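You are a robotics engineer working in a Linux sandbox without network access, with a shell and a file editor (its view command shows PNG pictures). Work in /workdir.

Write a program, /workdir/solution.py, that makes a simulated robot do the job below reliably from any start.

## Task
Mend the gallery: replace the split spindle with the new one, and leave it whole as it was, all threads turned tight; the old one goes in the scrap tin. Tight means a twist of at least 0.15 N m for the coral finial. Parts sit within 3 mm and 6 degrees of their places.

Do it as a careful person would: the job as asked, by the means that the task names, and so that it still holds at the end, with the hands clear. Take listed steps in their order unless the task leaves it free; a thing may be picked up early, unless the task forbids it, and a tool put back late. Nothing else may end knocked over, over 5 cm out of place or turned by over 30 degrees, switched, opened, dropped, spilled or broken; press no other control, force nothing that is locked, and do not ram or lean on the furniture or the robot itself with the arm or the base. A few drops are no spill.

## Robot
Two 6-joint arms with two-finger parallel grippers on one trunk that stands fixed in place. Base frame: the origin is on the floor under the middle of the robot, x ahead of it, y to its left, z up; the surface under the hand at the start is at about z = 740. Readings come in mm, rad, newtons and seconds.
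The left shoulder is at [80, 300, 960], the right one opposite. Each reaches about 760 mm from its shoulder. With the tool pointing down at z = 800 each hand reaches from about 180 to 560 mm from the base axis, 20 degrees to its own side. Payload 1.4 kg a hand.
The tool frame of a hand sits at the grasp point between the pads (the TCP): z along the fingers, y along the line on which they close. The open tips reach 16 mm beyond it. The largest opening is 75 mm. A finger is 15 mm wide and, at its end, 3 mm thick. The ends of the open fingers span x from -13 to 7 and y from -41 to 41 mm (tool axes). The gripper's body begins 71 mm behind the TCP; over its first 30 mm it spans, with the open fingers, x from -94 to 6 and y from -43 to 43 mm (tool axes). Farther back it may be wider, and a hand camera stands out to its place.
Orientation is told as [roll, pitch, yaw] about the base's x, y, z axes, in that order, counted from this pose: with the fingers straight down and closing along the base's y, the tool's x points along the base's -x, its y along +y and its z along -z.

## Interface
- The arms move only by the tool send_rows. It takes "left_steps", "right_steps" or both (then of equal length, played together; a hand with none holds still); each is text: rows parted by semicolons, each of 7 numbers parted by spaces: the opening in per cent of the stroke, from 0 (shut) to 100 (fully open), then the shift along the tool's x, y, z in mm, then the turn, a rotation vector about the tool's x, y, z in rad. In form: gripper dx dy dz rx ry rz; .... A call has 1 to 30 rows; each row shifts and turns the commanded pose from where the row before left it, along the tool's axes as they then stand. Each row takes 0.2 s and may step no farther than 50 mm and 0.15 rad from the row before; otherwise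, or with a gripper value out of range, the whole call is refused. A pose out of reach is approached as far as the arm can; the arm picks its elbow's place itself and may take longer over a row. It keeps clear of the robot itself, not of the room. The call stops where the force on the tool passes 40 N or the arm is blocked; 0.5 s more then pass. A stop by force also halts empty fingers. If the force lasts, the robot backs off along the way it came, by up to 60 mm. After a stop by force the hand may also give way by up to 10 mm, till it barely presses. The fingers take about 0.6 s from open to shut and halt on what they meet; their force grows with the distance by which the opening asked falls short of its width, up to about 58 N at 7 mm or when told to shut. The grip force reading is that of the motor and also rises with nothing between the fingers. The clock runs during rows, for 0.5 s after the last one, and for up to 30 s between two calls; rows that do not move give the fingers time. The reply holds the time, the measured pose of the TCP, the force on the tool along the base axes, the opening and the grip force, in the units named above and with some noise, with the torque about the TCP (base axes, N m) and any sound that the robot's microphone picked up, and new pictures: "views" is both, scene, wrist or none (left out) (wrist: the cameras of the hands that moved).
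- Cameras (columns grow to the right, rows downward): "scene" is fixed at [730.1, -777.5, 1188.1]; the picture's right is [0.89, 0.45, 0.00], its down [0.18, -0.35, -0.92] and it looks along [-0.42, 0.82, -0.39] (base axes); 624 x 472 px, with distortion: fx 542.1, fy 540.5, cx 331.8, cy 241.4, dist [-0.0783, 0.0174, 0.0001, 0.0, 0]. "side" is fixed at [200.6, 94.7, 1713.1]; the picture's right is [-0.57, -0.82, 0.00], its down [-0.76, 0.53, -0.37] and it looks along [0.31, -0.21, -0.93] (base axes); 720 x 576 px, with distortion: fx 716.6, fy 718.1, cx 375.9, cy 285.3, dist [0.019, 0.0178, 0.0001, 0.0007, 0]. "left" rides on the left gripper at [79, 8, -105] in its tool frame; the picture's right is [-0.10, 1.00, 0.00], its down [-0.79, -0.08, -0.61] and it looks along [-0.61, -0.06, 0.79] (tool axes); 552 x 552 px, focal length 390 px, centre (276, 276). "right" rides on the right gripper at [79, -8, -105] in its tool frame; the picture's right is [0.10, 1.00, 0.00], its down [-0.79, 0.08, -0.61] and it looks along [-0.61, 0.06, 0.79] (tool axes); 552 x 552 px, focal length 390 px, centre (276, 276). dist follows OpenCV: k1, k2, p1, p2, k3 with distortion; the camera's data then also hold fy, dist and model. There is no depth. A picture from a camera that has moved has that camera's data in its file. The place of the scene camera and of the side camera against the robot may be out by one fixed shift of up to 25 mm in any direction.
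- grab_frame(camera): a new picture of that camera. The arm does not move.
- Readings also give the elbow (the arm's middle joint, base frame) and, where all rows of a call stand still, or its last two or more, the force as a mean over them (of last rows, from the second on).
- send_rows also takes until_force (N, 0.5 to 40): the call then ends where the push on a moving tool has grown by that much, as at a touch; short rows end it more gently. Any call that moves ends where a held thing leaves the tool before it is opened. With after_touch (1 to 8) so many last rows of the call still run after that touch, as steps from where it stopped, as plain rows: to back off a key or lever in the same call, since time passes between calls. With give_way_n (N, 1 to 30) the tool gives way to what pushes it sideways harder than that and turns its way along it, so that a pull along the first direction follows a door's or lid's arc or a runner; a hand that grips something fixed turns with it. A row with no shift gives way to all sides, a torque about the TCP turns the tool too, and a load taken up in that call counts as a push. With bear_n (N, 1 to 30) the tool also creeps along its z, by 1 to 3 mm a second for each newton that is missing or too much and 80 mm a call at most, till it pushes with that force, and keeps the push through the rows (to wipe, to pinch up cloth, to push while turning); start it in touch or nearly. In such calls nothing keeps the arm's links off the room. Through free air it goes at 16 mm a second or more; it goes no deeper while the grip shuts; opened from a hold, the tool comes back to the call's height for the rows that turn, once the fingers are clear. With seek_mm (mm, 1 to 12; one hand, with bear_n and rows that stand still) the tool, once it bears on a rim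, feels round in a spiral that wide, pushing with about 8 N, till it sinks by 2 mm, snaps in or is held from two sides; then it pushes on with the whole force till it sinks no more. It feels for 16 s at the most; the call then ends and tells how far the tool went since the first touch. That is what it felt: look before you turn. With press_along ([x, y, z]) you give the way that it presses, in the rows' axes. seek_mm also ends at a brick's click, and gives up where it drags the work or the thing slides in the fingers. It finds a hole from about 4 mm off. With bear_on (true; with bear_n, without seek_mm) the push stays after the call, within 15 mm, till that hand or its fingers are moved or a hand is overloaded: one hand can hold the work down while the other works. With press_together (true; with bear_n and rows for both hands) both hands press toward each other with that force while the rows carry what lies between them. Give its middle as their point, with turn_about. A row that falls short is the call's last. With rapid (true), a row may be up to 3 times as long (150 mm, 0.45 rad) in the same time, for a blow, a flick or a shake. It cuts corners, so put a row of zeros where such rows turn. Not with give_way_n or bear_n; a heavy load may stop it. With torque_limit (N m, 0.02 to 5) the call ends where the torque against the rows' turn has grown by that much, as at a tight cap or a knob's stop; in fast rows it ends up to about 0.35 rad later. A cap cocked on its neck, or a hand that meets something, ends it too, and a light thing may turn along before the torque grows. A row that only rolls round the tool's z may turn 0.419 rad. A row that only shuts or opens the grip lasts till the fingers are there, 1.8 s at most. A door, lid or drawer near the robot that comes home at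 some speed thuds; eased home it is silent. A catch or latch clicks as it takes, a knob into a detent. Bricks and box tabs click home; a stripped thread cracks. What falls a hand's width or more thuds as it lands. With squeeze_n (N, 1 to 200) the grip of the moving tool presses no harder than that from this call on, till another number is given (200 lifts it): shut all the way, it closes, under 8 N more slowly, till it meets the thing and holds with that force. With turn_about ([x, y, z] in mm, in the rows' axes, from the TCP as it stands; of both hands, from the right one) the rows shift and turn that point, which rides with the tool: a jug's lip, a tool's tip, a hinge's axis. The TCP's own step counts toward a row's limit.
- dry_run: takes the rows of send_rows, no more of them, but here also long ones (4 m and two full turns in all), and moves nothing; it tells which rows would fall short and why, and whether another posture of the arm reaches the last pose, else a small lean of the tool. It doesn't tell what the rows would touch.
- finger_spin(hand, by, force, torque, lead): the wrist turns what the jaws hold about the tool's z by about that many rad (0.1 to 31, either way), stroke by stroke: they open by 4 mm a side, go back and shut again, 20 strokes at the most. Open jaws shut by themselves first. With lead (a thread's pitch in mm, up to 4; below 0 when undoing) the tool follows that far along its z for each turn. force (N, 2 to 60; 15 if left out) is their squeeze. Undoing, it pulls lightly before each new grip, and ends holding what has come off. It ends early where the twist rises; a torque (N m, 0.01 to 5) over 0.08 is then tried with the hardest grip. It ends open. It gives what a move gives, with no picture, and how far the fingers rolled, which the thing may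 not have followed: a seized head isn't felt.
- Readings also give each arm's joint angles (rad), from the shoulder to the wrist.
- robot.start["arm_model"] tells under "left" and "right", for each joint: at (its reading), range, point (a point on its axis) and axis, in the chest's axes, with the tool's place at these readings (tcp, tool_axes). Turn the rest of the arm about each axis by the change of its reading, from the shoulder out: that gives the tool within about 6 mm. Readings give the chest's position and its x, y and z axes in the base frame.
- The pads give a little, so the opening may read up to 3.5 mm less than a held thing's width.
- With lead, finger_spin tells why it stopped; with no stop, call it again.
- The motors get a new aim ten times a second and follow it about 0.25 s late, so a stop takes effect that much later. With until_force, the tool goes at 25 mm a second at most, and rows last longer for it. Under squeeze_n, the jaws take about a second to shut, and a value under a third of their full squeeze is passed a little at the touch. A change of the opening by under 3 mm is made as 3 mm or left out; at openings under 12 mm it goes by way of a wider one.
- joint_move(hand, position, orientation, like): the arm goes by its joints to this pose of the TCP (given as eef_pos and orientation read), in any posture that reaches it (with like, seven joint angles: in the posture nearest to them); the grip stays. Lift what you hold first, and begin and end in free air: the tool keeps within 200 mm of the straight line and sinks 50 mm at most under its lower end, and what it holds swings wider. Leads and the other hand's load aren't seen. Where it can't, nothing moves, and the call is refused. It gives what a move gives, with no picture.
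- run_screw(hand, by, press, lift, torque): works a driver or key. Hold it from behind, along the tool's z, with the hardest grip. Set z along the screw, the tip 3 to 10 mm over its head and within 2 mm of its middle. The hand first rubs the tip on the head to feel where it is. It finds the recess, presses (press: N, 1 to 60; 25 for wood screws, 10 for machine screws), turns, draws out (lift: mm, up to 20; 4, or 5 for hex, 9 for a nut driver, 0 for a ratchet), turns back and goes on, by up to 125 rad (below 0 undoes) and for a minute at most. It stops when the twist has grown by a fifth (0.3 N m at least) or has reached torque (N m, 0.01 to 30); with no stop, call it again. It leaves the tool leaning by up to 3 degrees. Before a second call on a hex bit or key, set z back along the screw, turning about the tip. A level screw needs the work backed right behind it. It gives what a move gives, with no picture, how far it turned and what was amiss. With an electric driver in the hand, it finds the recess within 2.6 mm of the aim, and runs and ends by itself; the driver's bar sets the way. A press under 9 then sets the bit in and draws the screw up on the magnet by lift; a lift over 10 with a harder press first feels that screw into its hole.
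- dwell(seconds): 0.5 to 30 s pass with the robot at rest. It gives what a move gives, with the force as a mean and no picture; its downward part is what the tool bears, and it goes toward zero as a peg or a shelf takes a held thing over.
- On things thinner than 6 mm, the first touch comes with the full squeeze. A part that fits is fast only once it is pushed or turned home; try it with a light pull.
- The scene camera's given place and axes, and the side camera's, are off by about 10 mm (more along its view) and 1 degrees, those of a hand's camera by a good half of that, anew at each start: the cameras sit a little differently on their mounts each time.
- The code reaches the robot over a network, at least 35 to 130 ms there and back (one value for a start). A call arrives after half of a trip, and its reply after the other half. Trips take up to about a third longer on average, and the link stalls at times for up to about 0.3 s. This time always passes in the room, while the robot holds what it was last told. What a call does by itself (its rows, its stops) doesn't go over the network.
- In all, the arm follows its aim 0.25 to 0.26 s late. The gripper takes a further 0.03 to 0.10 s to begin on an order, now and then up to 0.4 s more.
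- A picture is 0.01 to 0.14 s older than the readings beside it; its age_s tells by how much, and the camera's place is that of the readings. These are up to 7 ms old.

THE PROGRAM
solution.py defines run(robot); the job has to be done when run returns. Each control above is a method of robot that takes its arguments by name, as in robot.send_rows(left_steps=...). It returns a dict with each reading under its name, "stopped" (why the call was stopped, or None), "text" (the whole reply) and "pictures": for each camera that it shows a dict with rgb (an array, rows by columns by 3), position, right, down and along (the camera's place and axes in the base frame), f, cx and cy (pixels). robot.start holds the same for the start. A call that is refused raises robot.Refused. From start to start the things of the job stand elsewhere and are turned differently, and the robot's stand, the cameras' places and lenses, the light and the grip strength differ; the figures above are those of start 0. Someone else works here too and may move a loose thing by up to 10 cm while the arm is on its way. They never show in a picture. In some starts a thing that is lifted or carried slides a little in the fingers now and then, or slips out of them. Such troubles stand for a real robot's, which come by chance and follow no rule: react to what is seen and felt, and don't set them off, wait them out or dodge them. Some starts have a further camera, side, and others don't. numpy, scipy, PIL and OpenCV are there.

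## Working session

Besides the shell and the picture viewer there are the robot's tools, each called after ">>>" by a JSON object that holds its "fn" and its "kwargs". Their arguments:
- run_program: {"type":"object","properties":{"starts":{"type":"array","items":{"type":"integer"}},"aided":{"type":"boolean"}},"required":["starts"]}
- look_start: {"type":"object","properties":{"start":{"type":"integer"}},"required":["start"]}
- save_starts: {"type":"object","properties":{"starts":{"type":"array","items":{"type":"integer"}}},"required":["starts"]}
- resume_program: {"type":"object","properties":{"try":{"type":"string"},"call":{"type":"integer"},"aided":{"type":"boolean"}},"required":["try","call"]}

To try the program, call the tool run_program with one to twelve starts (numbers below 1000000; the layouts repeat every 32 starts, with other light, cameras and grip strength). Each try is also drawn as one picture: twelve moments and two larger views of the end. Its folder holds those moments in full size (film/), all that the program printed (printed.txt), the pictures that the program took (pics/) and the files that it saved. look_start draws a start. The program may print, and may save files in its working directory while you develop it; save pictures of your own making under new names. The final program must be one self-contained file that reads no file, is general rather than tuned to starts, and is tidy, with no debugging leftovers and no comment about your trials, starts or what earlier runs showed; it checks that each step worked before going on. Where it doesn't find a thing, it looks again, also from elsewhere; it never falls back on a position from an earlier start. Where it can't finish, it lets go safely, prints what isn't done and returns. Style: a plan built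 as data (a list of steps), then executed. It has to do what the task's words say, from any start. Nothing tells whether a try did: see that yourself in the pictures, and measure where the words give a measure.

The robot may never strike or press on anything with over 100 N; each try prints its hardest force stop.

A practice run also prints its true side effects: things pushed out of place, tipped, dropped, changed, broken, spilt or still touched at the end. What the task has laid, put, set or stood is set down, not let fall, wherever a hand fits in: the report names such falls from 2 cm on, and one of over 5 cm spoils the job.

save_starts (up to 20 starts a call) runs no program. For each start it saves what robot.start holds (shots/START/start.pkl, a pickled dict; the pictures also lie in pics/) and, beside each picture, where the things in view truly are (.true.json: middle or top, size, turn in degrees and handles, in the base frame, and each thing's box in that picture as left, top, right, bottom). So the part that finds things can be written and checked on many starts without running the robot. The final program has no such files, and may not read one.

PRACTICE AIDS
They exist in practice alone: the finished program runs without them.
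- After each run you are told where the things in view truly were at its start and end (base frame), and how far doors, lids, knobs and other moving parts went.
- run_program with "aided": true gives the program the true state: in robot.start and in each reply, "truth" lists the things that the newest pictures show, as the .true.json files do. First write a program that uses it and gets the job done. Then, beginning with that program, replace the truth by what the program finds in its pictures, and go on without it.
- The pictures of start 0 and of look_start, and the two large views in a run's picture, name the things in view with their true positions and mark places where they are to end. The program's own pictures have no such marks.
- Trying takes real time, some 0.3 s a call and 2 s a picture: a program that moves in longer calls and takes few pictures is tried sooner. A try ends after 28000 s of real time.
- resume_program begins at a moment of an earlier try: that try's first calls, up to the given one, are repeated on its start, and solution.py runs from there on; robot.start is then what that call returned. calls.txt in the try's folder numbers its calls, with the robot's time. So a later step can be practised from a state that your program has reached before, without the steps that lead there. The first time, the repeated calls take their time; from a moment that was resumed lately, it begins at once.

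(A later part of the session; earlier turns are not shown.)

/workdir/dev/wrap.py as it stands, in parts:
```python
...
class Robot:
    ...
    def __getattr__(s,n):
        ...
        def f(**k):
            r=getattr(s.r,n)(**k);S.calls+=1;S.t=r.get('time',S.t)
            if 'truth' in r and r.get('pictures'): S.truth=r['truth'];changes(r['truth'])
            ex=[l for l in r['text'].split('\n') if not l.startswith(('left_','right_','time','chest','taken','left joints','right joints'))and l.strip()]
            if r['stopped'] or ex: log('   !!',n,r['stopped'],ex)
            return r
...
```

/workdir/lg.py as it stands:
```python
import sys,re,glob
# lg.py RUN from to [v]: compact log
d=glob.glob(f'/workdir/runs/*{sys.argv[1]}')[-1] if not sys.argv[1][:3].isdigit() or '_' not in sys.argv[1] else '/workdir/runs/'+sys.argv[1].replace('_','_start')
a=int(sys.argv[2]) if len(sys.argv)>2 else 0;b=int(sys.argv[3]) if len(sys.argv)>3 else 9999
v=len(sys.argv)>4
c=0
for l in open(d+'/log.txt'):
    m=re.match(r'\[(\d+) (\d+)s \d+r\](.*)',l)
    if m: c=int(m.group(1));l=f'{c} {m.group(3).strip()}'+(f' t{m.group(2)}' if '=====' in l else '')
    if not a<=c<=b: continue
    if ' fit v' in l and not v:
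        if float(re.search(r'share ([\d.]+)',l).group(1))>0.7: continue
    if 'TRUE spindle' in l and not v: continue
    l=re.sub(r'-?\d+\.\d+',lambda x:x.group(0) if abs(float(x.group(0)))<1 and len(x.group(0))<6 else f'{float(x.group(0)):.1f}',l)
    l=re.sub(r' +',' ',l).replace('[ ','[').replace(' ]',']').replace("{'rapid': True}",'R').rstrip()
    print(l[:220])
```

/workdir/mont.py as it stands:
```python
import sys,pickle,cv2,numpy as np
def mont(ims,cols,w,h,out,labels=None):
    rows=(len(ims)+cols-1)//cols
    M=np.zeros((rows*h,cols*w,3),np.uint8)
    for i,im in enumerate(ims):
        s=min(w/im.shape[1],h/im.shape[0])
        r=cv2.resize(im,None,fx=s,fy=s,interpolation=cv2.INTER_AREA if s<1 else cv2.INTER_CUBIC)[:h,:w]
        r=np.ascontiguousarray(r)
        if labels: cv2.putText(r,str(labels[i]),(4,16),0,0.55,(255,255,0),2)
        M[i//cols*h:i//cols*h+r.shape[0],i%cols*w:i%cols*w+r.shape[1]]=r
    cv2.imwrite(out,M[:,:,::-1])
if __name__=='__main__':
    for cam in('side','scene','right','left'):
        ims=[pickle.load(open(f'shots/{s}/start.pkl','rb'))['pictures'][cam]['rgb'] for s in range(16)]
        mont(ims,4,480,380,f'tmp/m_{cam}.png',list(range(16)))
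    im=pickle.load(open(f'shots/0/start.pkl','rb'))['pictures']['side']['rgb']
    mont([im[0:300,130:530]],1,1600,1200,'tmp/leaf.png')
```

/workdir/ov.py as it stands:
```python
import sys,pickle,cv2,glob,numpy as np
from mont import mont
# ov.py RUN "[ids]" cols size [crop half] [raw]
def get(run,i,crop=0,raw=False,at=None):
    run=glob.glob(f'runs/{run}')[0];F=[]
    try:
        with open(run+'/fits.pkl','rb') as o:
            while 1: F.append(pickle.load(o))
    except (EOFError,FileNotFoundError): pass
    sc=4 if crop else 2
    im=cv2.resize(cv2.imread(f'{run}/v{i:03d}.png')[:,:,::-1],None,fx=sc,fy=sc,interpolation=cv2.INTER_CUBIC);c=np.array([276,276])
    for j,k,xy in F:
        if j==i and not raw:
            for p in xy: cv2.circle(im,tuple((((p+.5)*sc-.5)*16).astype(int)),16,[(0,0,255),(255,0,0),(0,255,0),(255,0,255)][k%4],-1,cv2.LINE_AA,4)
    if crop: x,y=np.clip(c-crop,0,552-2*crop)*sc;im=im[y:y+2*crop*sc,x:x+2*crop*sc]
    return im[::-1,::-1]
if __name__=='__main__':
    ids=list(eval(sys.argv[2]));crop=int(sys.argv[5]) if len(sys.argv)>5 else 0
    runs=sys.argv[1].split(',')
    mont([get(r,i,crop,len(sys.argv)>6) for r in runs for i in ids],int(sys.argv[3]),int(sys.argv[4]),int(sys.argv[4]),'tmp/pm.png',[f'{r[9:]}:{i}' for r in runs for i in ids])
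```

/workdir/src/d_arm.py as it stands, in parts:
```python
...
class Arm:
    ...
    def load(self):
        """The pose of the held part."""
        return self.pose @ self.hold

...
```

View /workdir/tmp/a.png

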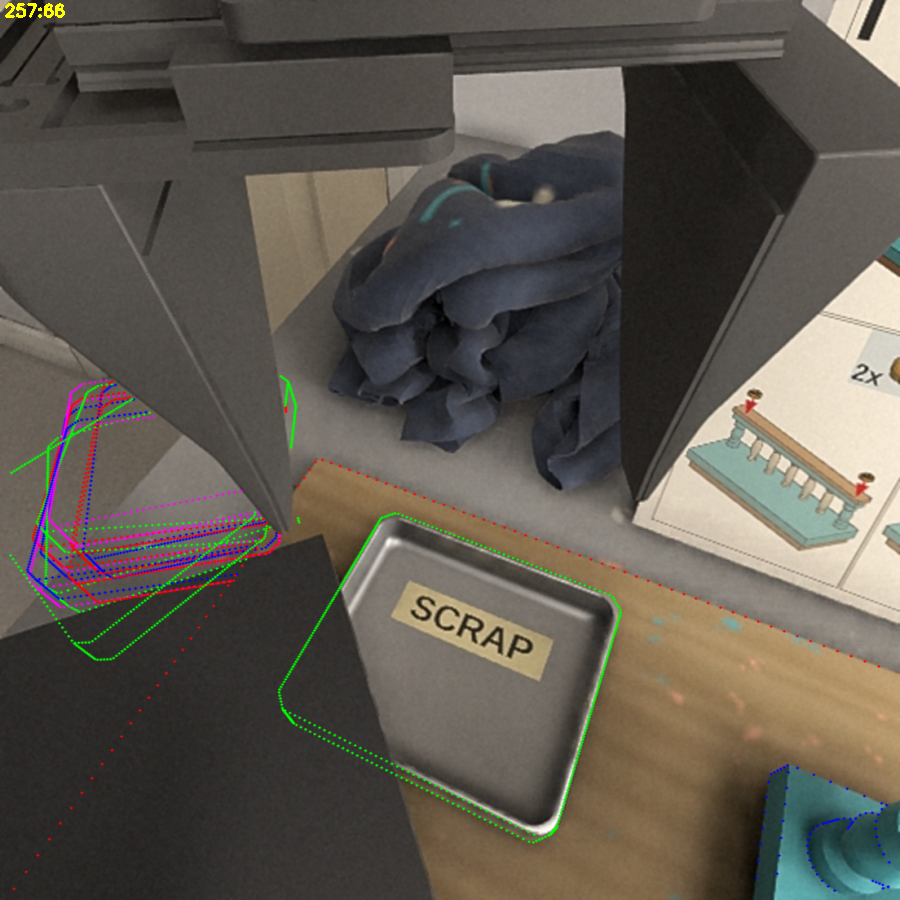

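View /workdir/tmp/pm.png

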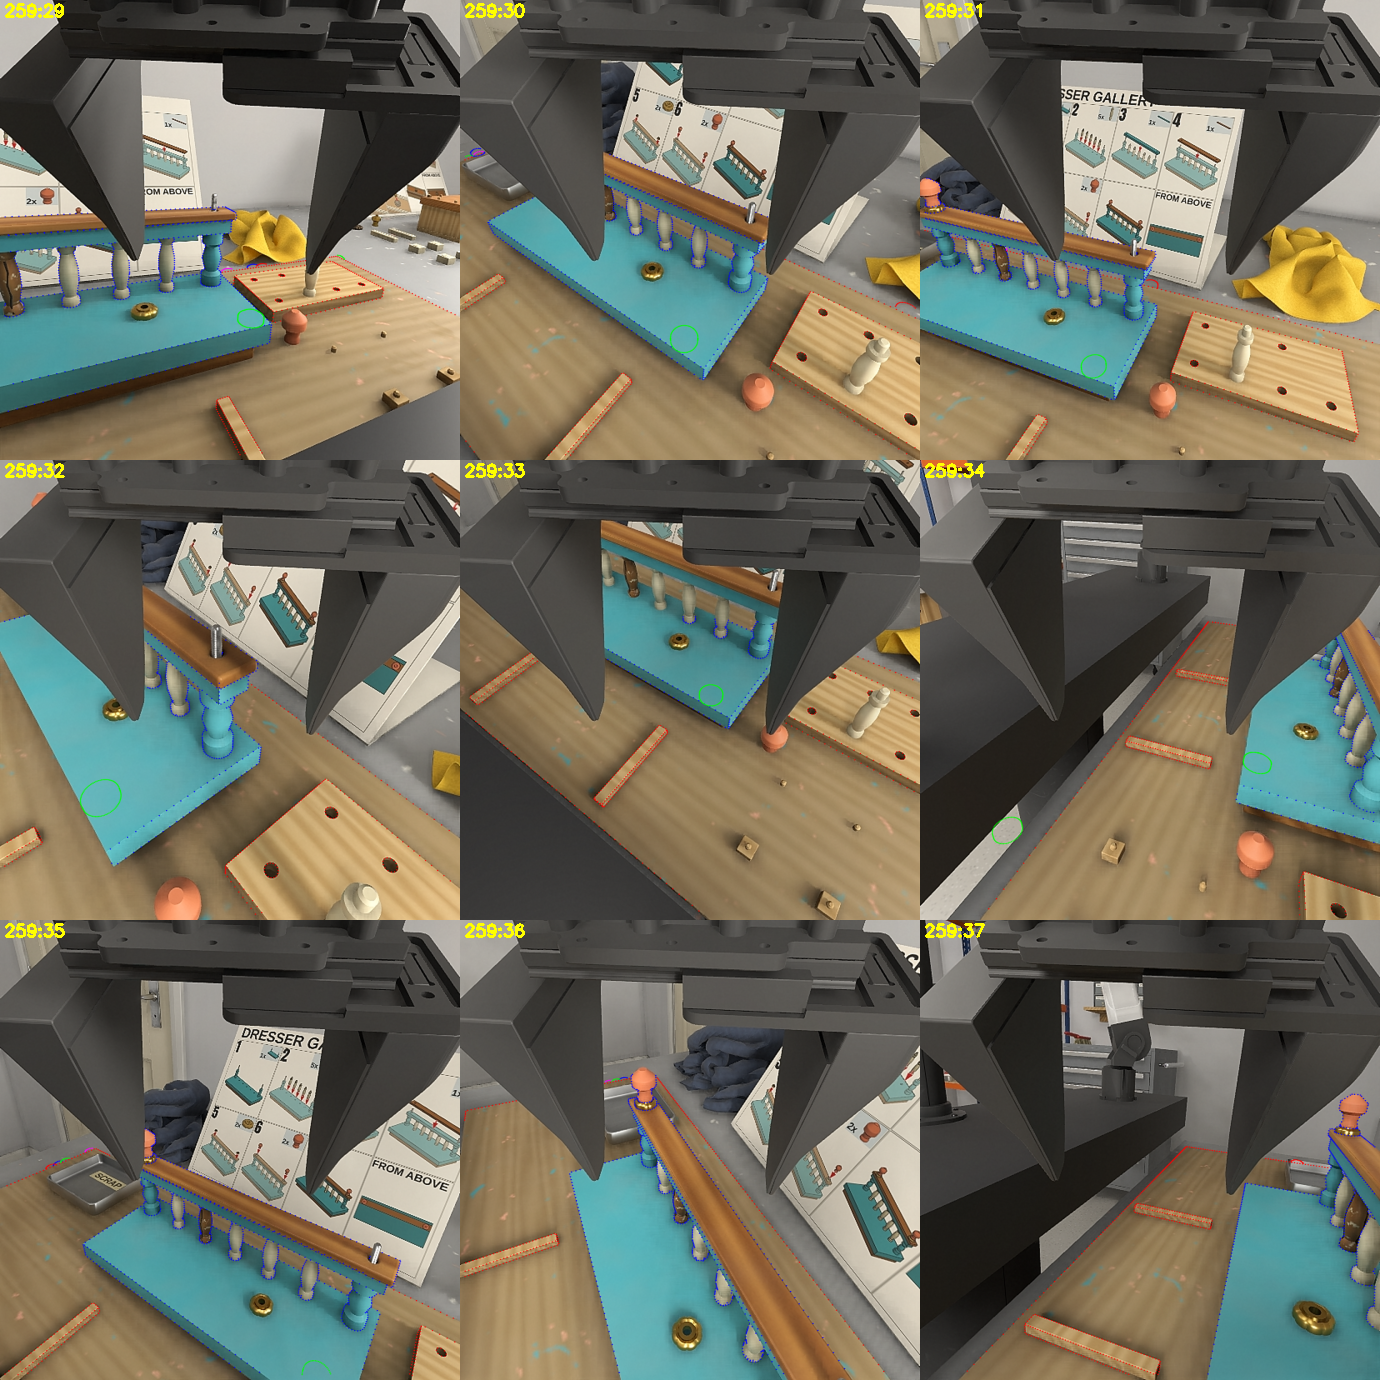

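```bash
cd /workdir; for f in $(grep -l "left the tool" runs/*/log.txt); do echo $f; grep -m3 -A400 "TROUBLE.*left the tool\|!! .*left the tool" $f | grep "TROUBLE.*left the\|TRUE [^s]\|TRUE split" | head -3 | cut -c1-60,130-260; done; python3 lg.py 021_269 60 100 | grep -v "head pan" | cut -c1-170 | head -50
```

```text
runs/010_start96/log.txt
[232 522s 1036r]   TRUE gallery rail [   1. -151.   24.] til
runs/010_start99/log.txt
[59 148s 270r]   TRUE brass collar [139.   4. 126.] tilt 0 y
runs/017_start193/log.txt
[432 758s 1553r] TROUBLE stopped in row 8 (left hand): the h'attempt', 'put_on', 'fetch', 'take', 'sd', 'go']
[437 766s 1562r]   TRUE oak capping strip [  -6. -156.   12.
[454 791s 1621r]   TRUE oak capping strip [  -7. -158.   34.
runs/017_start194/log.txt
[500 804s 1803r] TROUBLE stopped in row 11 (right hand): the ['attempt', 'recover', 'sd', 'go']
runs/017_start199/log.txt
[645 1129s 2430r] TROUBLE stopped in row 11 (right hand): the ['attempt', 'screw_on', 'bring', 'travel', 'sd', 'go']
[650 1136s 2441r]   TRUE coral finial [-67. -14.  53.] tilt 
runs/021_start259/log.txt
[69 182s 430r] TROUBLE stopped in row 9 (right hand): the heattempt', 'take_off', 'set_down', 'bring', 'travel', 'sd', 'go']
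[74 189s 442r]   TRUE brass collar [ 59. -39.  43.] tilt 0 y
runs/021_start265/log.txt
[217 519s 1278r] TROUBLE stopped in row 12 (right hand): the ['attempt', 'put_on', 'bring', 'travel', 'sd', 'go']
runs/021_start269/log.txt
[385 850s 1825r] TROUBLE stopped in row 15 (right hand): the ['attempt', 'put_on', 'bring', 'travel', 'sd', 'go']
[390 856s 1832r]   TRUE brass collar [177.  -0.   3.] tilt 0
60 TRUE coral finial [140. 2. 176.] tilt 2 yaw 86.0
60 load right finial [140.0 1.0 159.0 0.99 1.7 -149.9] lean 1.5
61 r travel<bring 23 pad [201.2 -139. 46.3] err [1.3 0.33 -0.47] F [1.3 -0.4 -0.5] [0. 0.01 0.01] op 23.8 30.6
62 TRUE coral finial [201. -138. 43.] tilt 1 yaw -18.0
62 load right finial [199.9 -139.4 25.5 0.4 -0.59 104.5] lean 0.6
63 r set_down<unscrew 12 pad [201.1 -139.8 21.4] err [1.3 -0.32 2.4] F [-1.2 0. 5.] [-0.01 -0.02 0.01] op 23.8 30.7
64 r let_go<set_down 10 pad [201.9 -139.2 55.5] err [0.82 0.65 -0.29] F [0.3 0. -1.5] [-0.02 -0.05 -0.01] op 36.9 0.0
65 TRUE coral finial [202. -139. 17.] tilt 0 yaw -18.0
65 confirm right finial [201.4 -140.5 -0. 0. -0. 104.5]
65 ===== 4 take_off ['right collar', [(-135, -75, 40), (-85, -75, 40), (-200, -72, 0), (-200, -140, 0), (-265, -140, 0), (135, -75, 40), (85, -75, 40), (200, -72, 0), (20
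66 r travel<take 15 pad [140.4 0.43 163.6] err [0.69 -0.55 0.28] F [-0.7 0.6 -0.5] [0.01 -0.01 0.] op 36.9 0.1
67 fit v27 brass 1 share 0.66 n 112 off [-0.13 -0.92 -0. 0. 0. -0.]
67 confirm right collar [139.9 -0.92 123. 0. 0. -0.]
68 r take<fetch 11 pad [140.0 1.0 135.0] err [0.28 0.08 0.72] F [0. 0.2 1.3] [-0.01 0.01 0.] op 36.9 0.2
69 fit v28 brass 1 share 0.57 n 129 off [0.26 -0.98 -0. -0. -0. -0.]
69 confirm right collar [140.3 -0.98 123. -0. -0. -0.]
70 r take<fetch 1 pad [139.0 0.95 135.0] err [0.79 0.18 0.82] F [-0.9 0.3 1.3] [-0.04 0.02 -0.01] op 22.0 30.5 {'squeeze_n': 200}
71 r lift<take 10 pad [141. 0.7 165.4] err [1.3 -0.43 -0.59] F [-0.9 -0.1 -0.8] [-0.01 -0.01 0.01] op 22.0 30.4
72 TRUE brass collar [141. 1. 156.] tilt 0 yaw -4.0
72 load right collar [141.6 -0.79 152.8 0.01 0.04 0.43] lean 0.0
73 r travel<bring 20 pad [267.1 -138.9 34.5] err [2.1 -0.13 -2.6] F [-0.3 0.1 0.7] [-0.02 0.01 0.04] op 22.0 30.3
74 TRUE brass collar [267. -136. 27.] tilt 0 yaw -19.0
74 load right collar [266.9 -139.2 23.2 -0.12 0.14 -14.6] lean 0.2
75 r set_down<take_off 12 pad [266.1 -139.7 12.2] err [1.1 -1.0 3.0] F [-1.3 0.1 5.9] [-0.06 0.04 -0.03] op 22.0 30.6
76 r let_go<set_down 9 pad [266.4 -137.9 41.0] err [0.24 1.8 -0.19] F [-0.4 0.4 0.1] [0.02 0.01 0.] op 35.0 0.1
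77 TRUE brass collar [266. -140. 3.] tilt 0 yaw -19.0
77 confirm right collar [265.7 -142.2 -0. 0. 0. -14.9]
77 ===== 5 unscrew ['left finial', [(-135, -75, 40), (-85, -75, 40), (-200, -72, 0), (-200, -140, 0), (-265, -140, 0), (135, -75, 40), (85, -75, 40), (200, -72, 0), (200,
77 turning left 30.0 -23.9 144.1
78 r travel<use 17 pad [309.6 -187.2 303.2] err [0.42 -0.44 1.2] F [-0.2 0.2 0.1] [-0.01 0.02 -0.01] op 35.0 0.0
79 l travel<come_to 20 pad [-139.4 0.6 185.6] err [0.61 0.58 -0.38] F [-0.4 0.1 -0.7] [0. 0.01 -0.01] op 39.0 0.1
80 confirm left finial [-140.3 -0.42 130. 0. 0. -0.]
81 l reach<unscrew 21 pad [-141.5 -0.37 151.3] err [-1.5 -0.35 -0.18] F [-2.9 0.5 -0.6] [0.01 0. 0.01] op 39.0 0.1 R
82 height [0.02 0.05 -0.03] lean 0.1 miss [0.36 -0.25 -0.02] drift [0.44 -0.87 -0.27]
83 l unscrew<attempt 15 pad [-140.4 -0.3 151.9] err [-0.35 -0.3 -0.11] F [-1.2 1.5 -0.2] [-0.09 -0.02 0.02] op 23.6 30.1 {'rapid': True, 'squeeze_n': 200}
84 l reach<unscrew 14 pad [-141.6 -0.47 151.7] err [-1.6 -0.46 -0.29] F [-2.6 0.6 0.] [0.02 -0.02 0.04] op 38.6 0.0 R
85 TRUE coral finial [-140. 0. 147.] tilt 0 yaw 168.0
85 height [0.04 0.04 0.38] lean 0.0 miss [-1.5 -0.63 -0.21] drift [0.51 -0.94 -0.3]
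86 l unscrew<attempt 14 pad [-139.5 -1.1 152.3] err [0.47 -1.1 0.01] F [-0.4 1.1 0.9] [-0.03 -0.01 -0.04] op 23.6 29.5 {'rapid': True, 'squeeze_n': 200}
87 l reach<unscrew 14 pad [-140.3 0.15 151.7] err [-0.31 0.16 -0.7] F [-1.1 1. -1.] [0.03 0.03 0.03] op 38.6 0.1 R
88 TRUE coral finial [-140. 0. 148.] tilt 0 yaw -23.0
88 height [0.04 0.11 0.81] lean 0.1 miss [-0.44 0.02 -0.73] drift [0.52 -1. -0.29]
89 l unscrew<attempt 14 pad [-139.8 -0.73 152.2] err [0.22 -0.7 -0.56] F [-1.9 1.6 0.2] [-0.19 -0.16 -0.02] op 23.8 30.4 {'rapid': True, 'squeeze_n': 200}
90 l reach<unscrew 14 pad [-140.9 0.3 152.9] err [-0.93 0.31 0.12] F [-1. 0. -0.7] [0. -0.03 -0.01] op 38.8 0.1 R
91 TRUE coral finial [-140. 0. 148.] tilt 0 yaw 145.0
91 height [0.07 0.16 1.3] lean 0.1 miss [-0.89 0.15 0.12] drift [0.5 -0.98 -0.25]
92 l unscrew<attempt 14 pad [-139.3 -1.2 153.4] err [0.75 -1.2 0.22] F [-1.7 2.4 -0.6] [-0.18 -0.16 -0.01] op 23.4 30.2 {'rapid': True, 'squeeze_n': 200}
93 l reach<unscrew 14 pad [-141.2 0.14 152.6] err [-1.2 0.16 -0.66] F [-2.7 1.3 -0.5] [0.01 -0.02 0.02] op 38.4 0.1 R
94 TRUE coral finial [-140. 0. 149.] tilt 0 yaw -47.0
94 height [0.1 0.2 1.6] lean 0.1 miss [-1.2 0.38 -0.43] drift [0.57 -0.89 -0.23]
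```

```bash
cd /workdir; sed -i "s/not l.startswith(('left_',/not l.startswith(('head pan','left_',/" dev/wrap.py; python3 lg.py 021_269 383 412 v | grep -v "head pan\|teal\|wood" | cut -c1-150 | awk '!/fit v/ || $6>0.3' | head -40; python3 lg.py 021_265 215 235 | cut -c1-170 | grep -v "fit v"
```

```text
383 r lift<take 9 pad [268.0 -139.3 35.7] err [0.76 1.6 -1.4] F [0.3 -0.4 -0.4] [-0.01 0.01 -0.03] op 22.0 29.8
384 TRUE brass collar [268. -138. 27.] tilt 0 yaw -18.0
384 fit v159 brass 1 share 0.84 n 111 off [-0.36 -0.04 2.5 0. 0.1 -0.]
384 load right collar [268.0 -140.4 24.0 0.17 0.13 -14.8] lean 0.2
385 TROUBLE stopped in row 15 (right hand): the held thing left the tool; the commanded pose is now the measured one ['attempt', 'put_on', 'bring', 't
387 r withdraw<recover 1 pad [159.4 -1.5 180.0] err [0.5 0.1 0.21] F [0.4 0.2 0.1] [-0.02 0. 0.] op 40.1 0.0 {'squeeze_n': 200}
389 r travel<views_of 10 pad [159.8 -3.9 194.4] err [1.3 -0.23 -0.21] F [1.8 1. -0.4] [-0.04 0.02 -0.03] op 75.0 0.1
390 TRUE brass collar [177. -0. 3.] tilt 0 yaw -8.0
390 fit v160 brass 1 share 0.31 n 104 off [-6.3 -0.49 0. 0. 0. 0.]
390 fit v160 brass 1 share 0.00 n 0 off None
390 fit v160 brass 1 share 0.00 n 0 off None
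390 fit v160 brass 1 share 0.00 n 0 off None
390 fit v160 brass 1 share 0.00 n 0 off None
390 spot right collar [152.0 -2.4 122.9 0. 0. 0.] 0.3
391 r travel<views_of 13 pad [194.2 -120.4 267.0] err [-0.39 -1.9 -0.66] F [-0.4 0.9 0.3] [0.02 -0.02 -0.01] op 75.0 0.0
392 fit v161 brass 1 share 0.58 n 69 off [-1.8 -2.5 -0. -0. 0. 0.]
392 fit v161 brass 1 share 0.00 n 0 off None
392 fit v161 brass 1 share 0.00 n 0 off None
392 fit v161 brass 1 share 0.00 n 17 off [-0.38 0.99 0.04 0. 0. 0.]
392 fit v161 brass 1 share 0.50 n 22 off [0.25 1.2 0.05 0. 0. -0.]
392 spot right collar [156.5 -4.4 122.9 -0. 0. 0.] 0.6
393 r travel<take 15 pad [155.9 -3.6 164.1] err [-0.31 -0.21 0.98] F [0.4 -0.1 0.3] [-0.03 -0.02 0.04] op 37.0 0.0
394 fit v162 brass 1 share 0.36 n 112 off [-4.8 2.4 0. 0. 0. -0.]
394 confirm right collar [151.7 -2.0 122.9 0. 0. 0.]
394 TROUBLE the right collar is not where it should be ['attempt', 'put_on', 'fetch', 'take', 'confirm']
396 r withdraw<recover 1 pad [156.1 -2.8 163.2] err [0.05 -0.15 2.2] F [-0.6 0.1 0.1] [0.01 -0.01 0.] op 40.1 0.0 {'squeeze_n': 200}
397 r withdraw<recover 8 pad [156.8 -1.9 205.9] err [0.7 0.92 2.6] F [-1.1 0. 0.1] [0.02 -0.03 0.02] op 40.1 0.1
399 r travel<views_of 10 pad [157.7 -6.1 193.6] err [1.1 -0. -1.0] F [1.1 0.3 0.8] [-0.01 0.05 0.01] op 75.0 0.0
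400 fit v163 brass 1 share 0.49 n 97 off [-5.2 5.7 0. 0. 0. -0.01]
400 fit v163 brass 1 share 0.00 n 0 off None
400 fit v163 brass 1 share 0.00 n 0 off None
400 fit v163 brass 1 share 0.00 n 0 off None
400 fit v163 brass 1 share 0.00 n 0 off None
400 spot right collar [151.3 1.2 122.9 -0. 0. -0.01] 0.5
401 r travel<views_of 13 pad [193.5 -123.0 266.8] err [0.7 -2.0 -0.82] F [1. 0. 0.9] [-0.01 -0.02 0.] op 75.0 0.1
402 fit v164 brass 1 share 0.58 n 69 off [-0.44 0.04 0. -0. 0. -0.]
402 fit v164 brass 1 share 0.00 n 0 off None
402 fit v164 brass 1 share 0.00 n 0 off None
402 fit v164 brass 1 share 0.00 n 0 off None
402 fit v164 brass 1 share 0.58 n 22 off [-2.1 0.71 0.01 0. -0. -0.]
215 r lift<take 8 pad [264.9 -22.2 68.0] err [0.32 -1.1 -1.9] F [0.4 -0.1 0.] [0.03 -0.01 0.] op 13.6 60.1
216 load new spindle [265.1 -19.6 26.2 1.2 0.22 -0.1] lean 1.2
217 !! send_rows stopped in row 12 (right hand): the held thing left the tool; the commanded pose is now the measured one ['heard: thud', 'stopped in row 12 (right hand):
217 TROUBLE stopped in row 12 (right hand): the held thing left the tool; the commanded pose is now the measured one ['attempt', 'put_on', 'bring', 'travel', 'sd', 'go']
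219 r withdraw<recover 1 pad [172.4 37.3 201.7] err [0.21 -0.07 -0.2] F [0.7 -0.1 0.3] [0. 0.04 0.01] op 39.4 0.0 {'squeeze_n': 200}
221 r travel<views_of 12 pad [174.7 -70.3 174.4] err [0.55 0.71 -0.93] F [0.5 0.2 0.2] [0. -0.03 -0.02] op 74.5 0.1
222 spot new spindle [174.1 45.8 -0.2 0. -0. -0.] 0.2
223 r travel<views_of 9 pad [175.1 -72.6 174.8] err [0.96 -1.6 -0.47] F [1.6 -0.6 -0.1] [-0.01 0. 0.02] op 74.5 0.1
224 spot new spindle [163.8 45.4 -0.2 0. -0. -0.] 0.2
225 r travel<views_of 9 pad [175.6 -85.2 140.7] err [1.4 -1.1 -0.64] F [0.5 0.8 0.6] [0. 0.04 -0.02] op 74.5 0.0
226 spot new spindle [163.9 47.5 -0.2 -0. 0. -0.] 0.2
227 r travel<views_of 13 pad [269.7 -123.4 186.3] err [0.89 0.15 -0.7] F [-1.5 0. -1.] [-0.01 -0.02 0.01] op 74.5 0.0
228 spot new spindle [176.3 46.7 -0.2 -0. 0. 0.] 0.2
229 r travel<views_of 15 pad [130.5 -150.1 221.3] err [0.38 -0.33 -0.28] F [0.8 0.4 0.2] [0.02 0. 0.03] op 74.5 0.0
230 spot new spindle [165.1 42.5 -0.2 -0. 0. -0.] 0.2
231 r travel<views_of 13 pad [215.2 -189.1 186.8] err [-0.25 -0.44 -0.17] F [0.3 0.1 -0.6] [0.01 0.01 0.] op 74.5 0.2
232 spot new spindle [-97.5 110.0 -0.88 -129.4 5.0 119.0] 0.7
232 TROUBLE no hand can move the new spindle ['attempt', 'put_on', 'fetch', 'best_of']
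234 r withdraw<recover 1 pad [215.1 -189.1 186.7] err [-0.8 -0.27 -1.8] F [0.1 1. 0.8] [-0.02 0.02 -0.03] op 74.5 0.0 {'squeeze_n': 200}
235 TROUBLE no hand can move the new spindle ['attempt', 'put_on', 'fetch', 'best_of']
```

```bash
cd /workdir; grep -m1 "^\[222.*fit v" runs/021_start265/log.txt | cut -c1-60; python3 ov.py 021_start265 "[83,85,86,87]" 4 460 0 raw; cp tmp/pm.png tmp/a.png;  python3 ov.py 021_start269 "[160,161,162,163]" 4 460 0 raw; python3 -c "
import cv2,numpy as np
cv2.imwrite('tmp/pm.png',np.vstack([cv2.imread('tmp/a.png'),cv2.imread('tmp/pm.png')]))"; ls runs/021_start265 runs/021_start265/pics | head -40 | tr '\n' ' '
```

```text
[222 526s 1287r]   fit v83 teal 7 share 0.86 n 409 off [ 0.8
runs/021_start265: calls.txt ck0.pkl ck11.pkl ck14.pkl ck144.pkl ck156.pkl ck168.pkl ck17.pkl ck182.pkl ck184.pkl ck202.pkl ck245.pkl ck87.pkl ck99.pkl film film.png fits.pkl log.txt pics printed.txt solution.py v001.png v002.png v003.png v004.png v005.png v006.png v007.png v008.png v009.png v010.png v011.png v012.png v013.png v014.png v015.png v016.png v017.png v018.png 
```

View /workdir/tmp/pm.png

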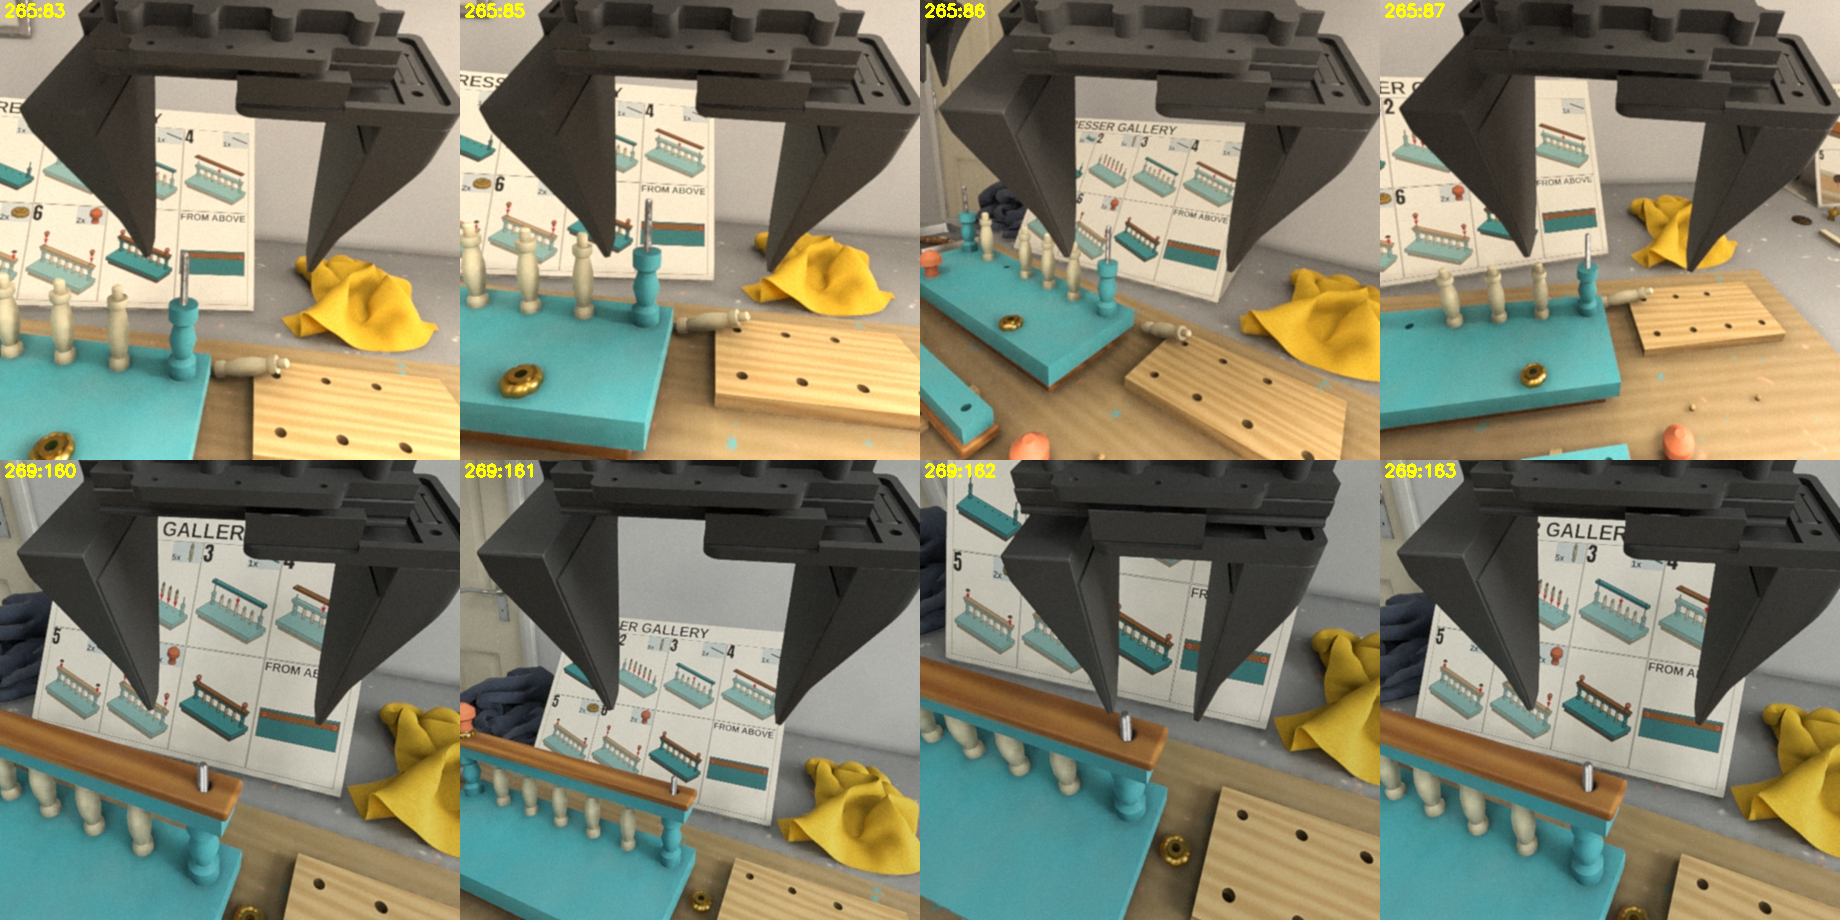

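```bash
cd /workdir; cp -r src tmp/src_v4; python3 - <<'E'
import json,glob
f=sorted(glob.glob('shots/0/pics/*.true.json'))
for t in json.load(open(f[-1]))['things']:
    if any(k in t['name'] for k in ('finial','rail','split','tin')): print(t)
print([t['name'] for t in json.load(open(f[-1]))['things']])
E
ls runs/021_start265/pics | tail -3; grep -A3 "TRUE coral finial \[-67" runs/017_start199/log.txt | head -2 | cut -c1-200; cat dev/t15.py | head -60
```

```text
{'name': 'gallery rail', 'centre': [508.0, -160.0, 859.0], 'size': [312.0, 22.0, 14.0], 'yaw': -90.0, 'tilt': 0, 'foot_top_z': [852.0, 866.0], 'box': [311, 205, 477, 312]}
{'name': 'coral finial', 'centre': [508.0, -20.0, 899.0], 'size': [25.0, 25.0, 34.0], 'yaw': -90.0, 'tilt': 0, 'foot_top_z': [882.0, 916.0], 'box': [304, 274, 325, 297]}
{'name': 'coral finial', 'centre': [508.0, -300.0, 899.0], 'size': [25.0, 25.0, 34.0], 'yaw': -90.0, 'tilt': 0, 'foot_top_z': [882.0, 916.0], 'box': [482, 162, 497, 175]}
{'name': 'split spindle', 'centre': [508.0, -115.0, 822.0], 'size': [15.0, 15.0, 80.0], 'yaw': -90.0, 'tilt': 0, 'foot_top_z': [782.0, 862.0], 'box': [372, 267, 383, 283]}
{'name': 'scrap tin', 'centre': [528.0, 140.0, 764.0], 'size': [130.0, 110.0, 25.0], 'yaw': -90.0, 'tilt': 0, 'foot_top_z': [752.0, 777.0], 'box': [157, 316, 277, 431]}
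['spindle', 'spindle', 'spindle', 'spindle', 'spindle', 'gallery rail', 'oak capping strip', 'brass collar', 'brass collar', 'coral finial', 'coral finial', 'split spindle', 'scrap tray', 'repair work board', 'dresser gallery', 'scrap tin']
271_right.png
274_right.json
274_right.png
[650 1136s 2441r]   TRUE coral finial [-67. -14.  53.] tilt 90 yaw 41.0
[650 1136s 2441r]   fit v270 teal 16 share 0.91 n 667 off [ 0.83 -0.56  0.2   0.25 -0.27  0.12]
from mock import *
def look(s,view=None,breadth=1):
    if not hasattr(s,'view'): s.view=m.View(s.robot.start['pictures'][s.side])
    S.pic+=1;return True
m.Arm.look=look;m.Arm.picture=lambda s:None;m.Arm.look_at_load=lambda s,w=None:True;m.Arm.still_holds=lambda s:True;m.Arm.take_bearings=lambda s,v,b:look(s)
def sight(s,part,pose,cov,breadth=1):
    f=m.Fit(pose,None,None,[1]*99)
    if part.name=='new spindle' and pose[0,3]>200 and m.norm(pose[:2,3]-(265,-20))>9: f.share=0
    return f
m.Arm.sight=sight
m.Turning.comes_up=lambda s:s.height>5.6
tk=m.Arm.take_up;pd=m.Arm.put_down
def ht(a):
    P=a.pose;y=P[:3,1];h=np.degrees(np.arctan2(-y[0],y[1]));return f"{h:.0f}/{np.degrees(np.arcsin(-P[2,0])):.0f}/{a.joints_for(P)[1]:.1f}"
def t(s,p,q,g): out.append(f'{p.name.replace(" ","")[:6]}:{s.side[0]} {ht(s)}');tk(s,p,q,g)
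def d(s,q): out.append('>'+ht(s)+'@%.0f,%.0f |'%tuple(q[:2,3]));pd(s,q)
m.Arm.take_up=t;m.Arm.put_down=d
def fs(s):
    next(s.views_of([(x,0,68) for x in m.SOCKETS]));s.scene.add('split spindle',m.SPLIT_SPINDLE,s.parts.pop('spindle at -45').home)
m.Job.find_split_spindle=fs
m.log=lambda *a: a[0]=='  turning' and out.append('T%s %.0f %.0f..%.0f'%(a[1][0],*a[2:]))
for s in eval(sys.argv[1]):
    out=[];S.pic=0;x,y,h=LAY[s];m.Job.guess_gallery=lambda self,e,v:m.shift(x,y,752)@m.turn(z=h)
    r=Fake(pickle.load(open(f'/workdir/shots/{s}/start.pkl','rb')));t0=time.time();j=m.Job(r)
    try:
        for a,*dd in m.PLAN: getattr(j,a)(*dd)
    except m.Trouble as e: print('  TROUBLE',a,dd,e,[x.name for x in traceback.extract_tb(e.__traceback__)])
    print(s,LAY[s],f"sim {r.r['time']:.0f} pics {S.pic} cpu {time.time()-t0:.0f}",*out[:int(sys.argv[2])])
```

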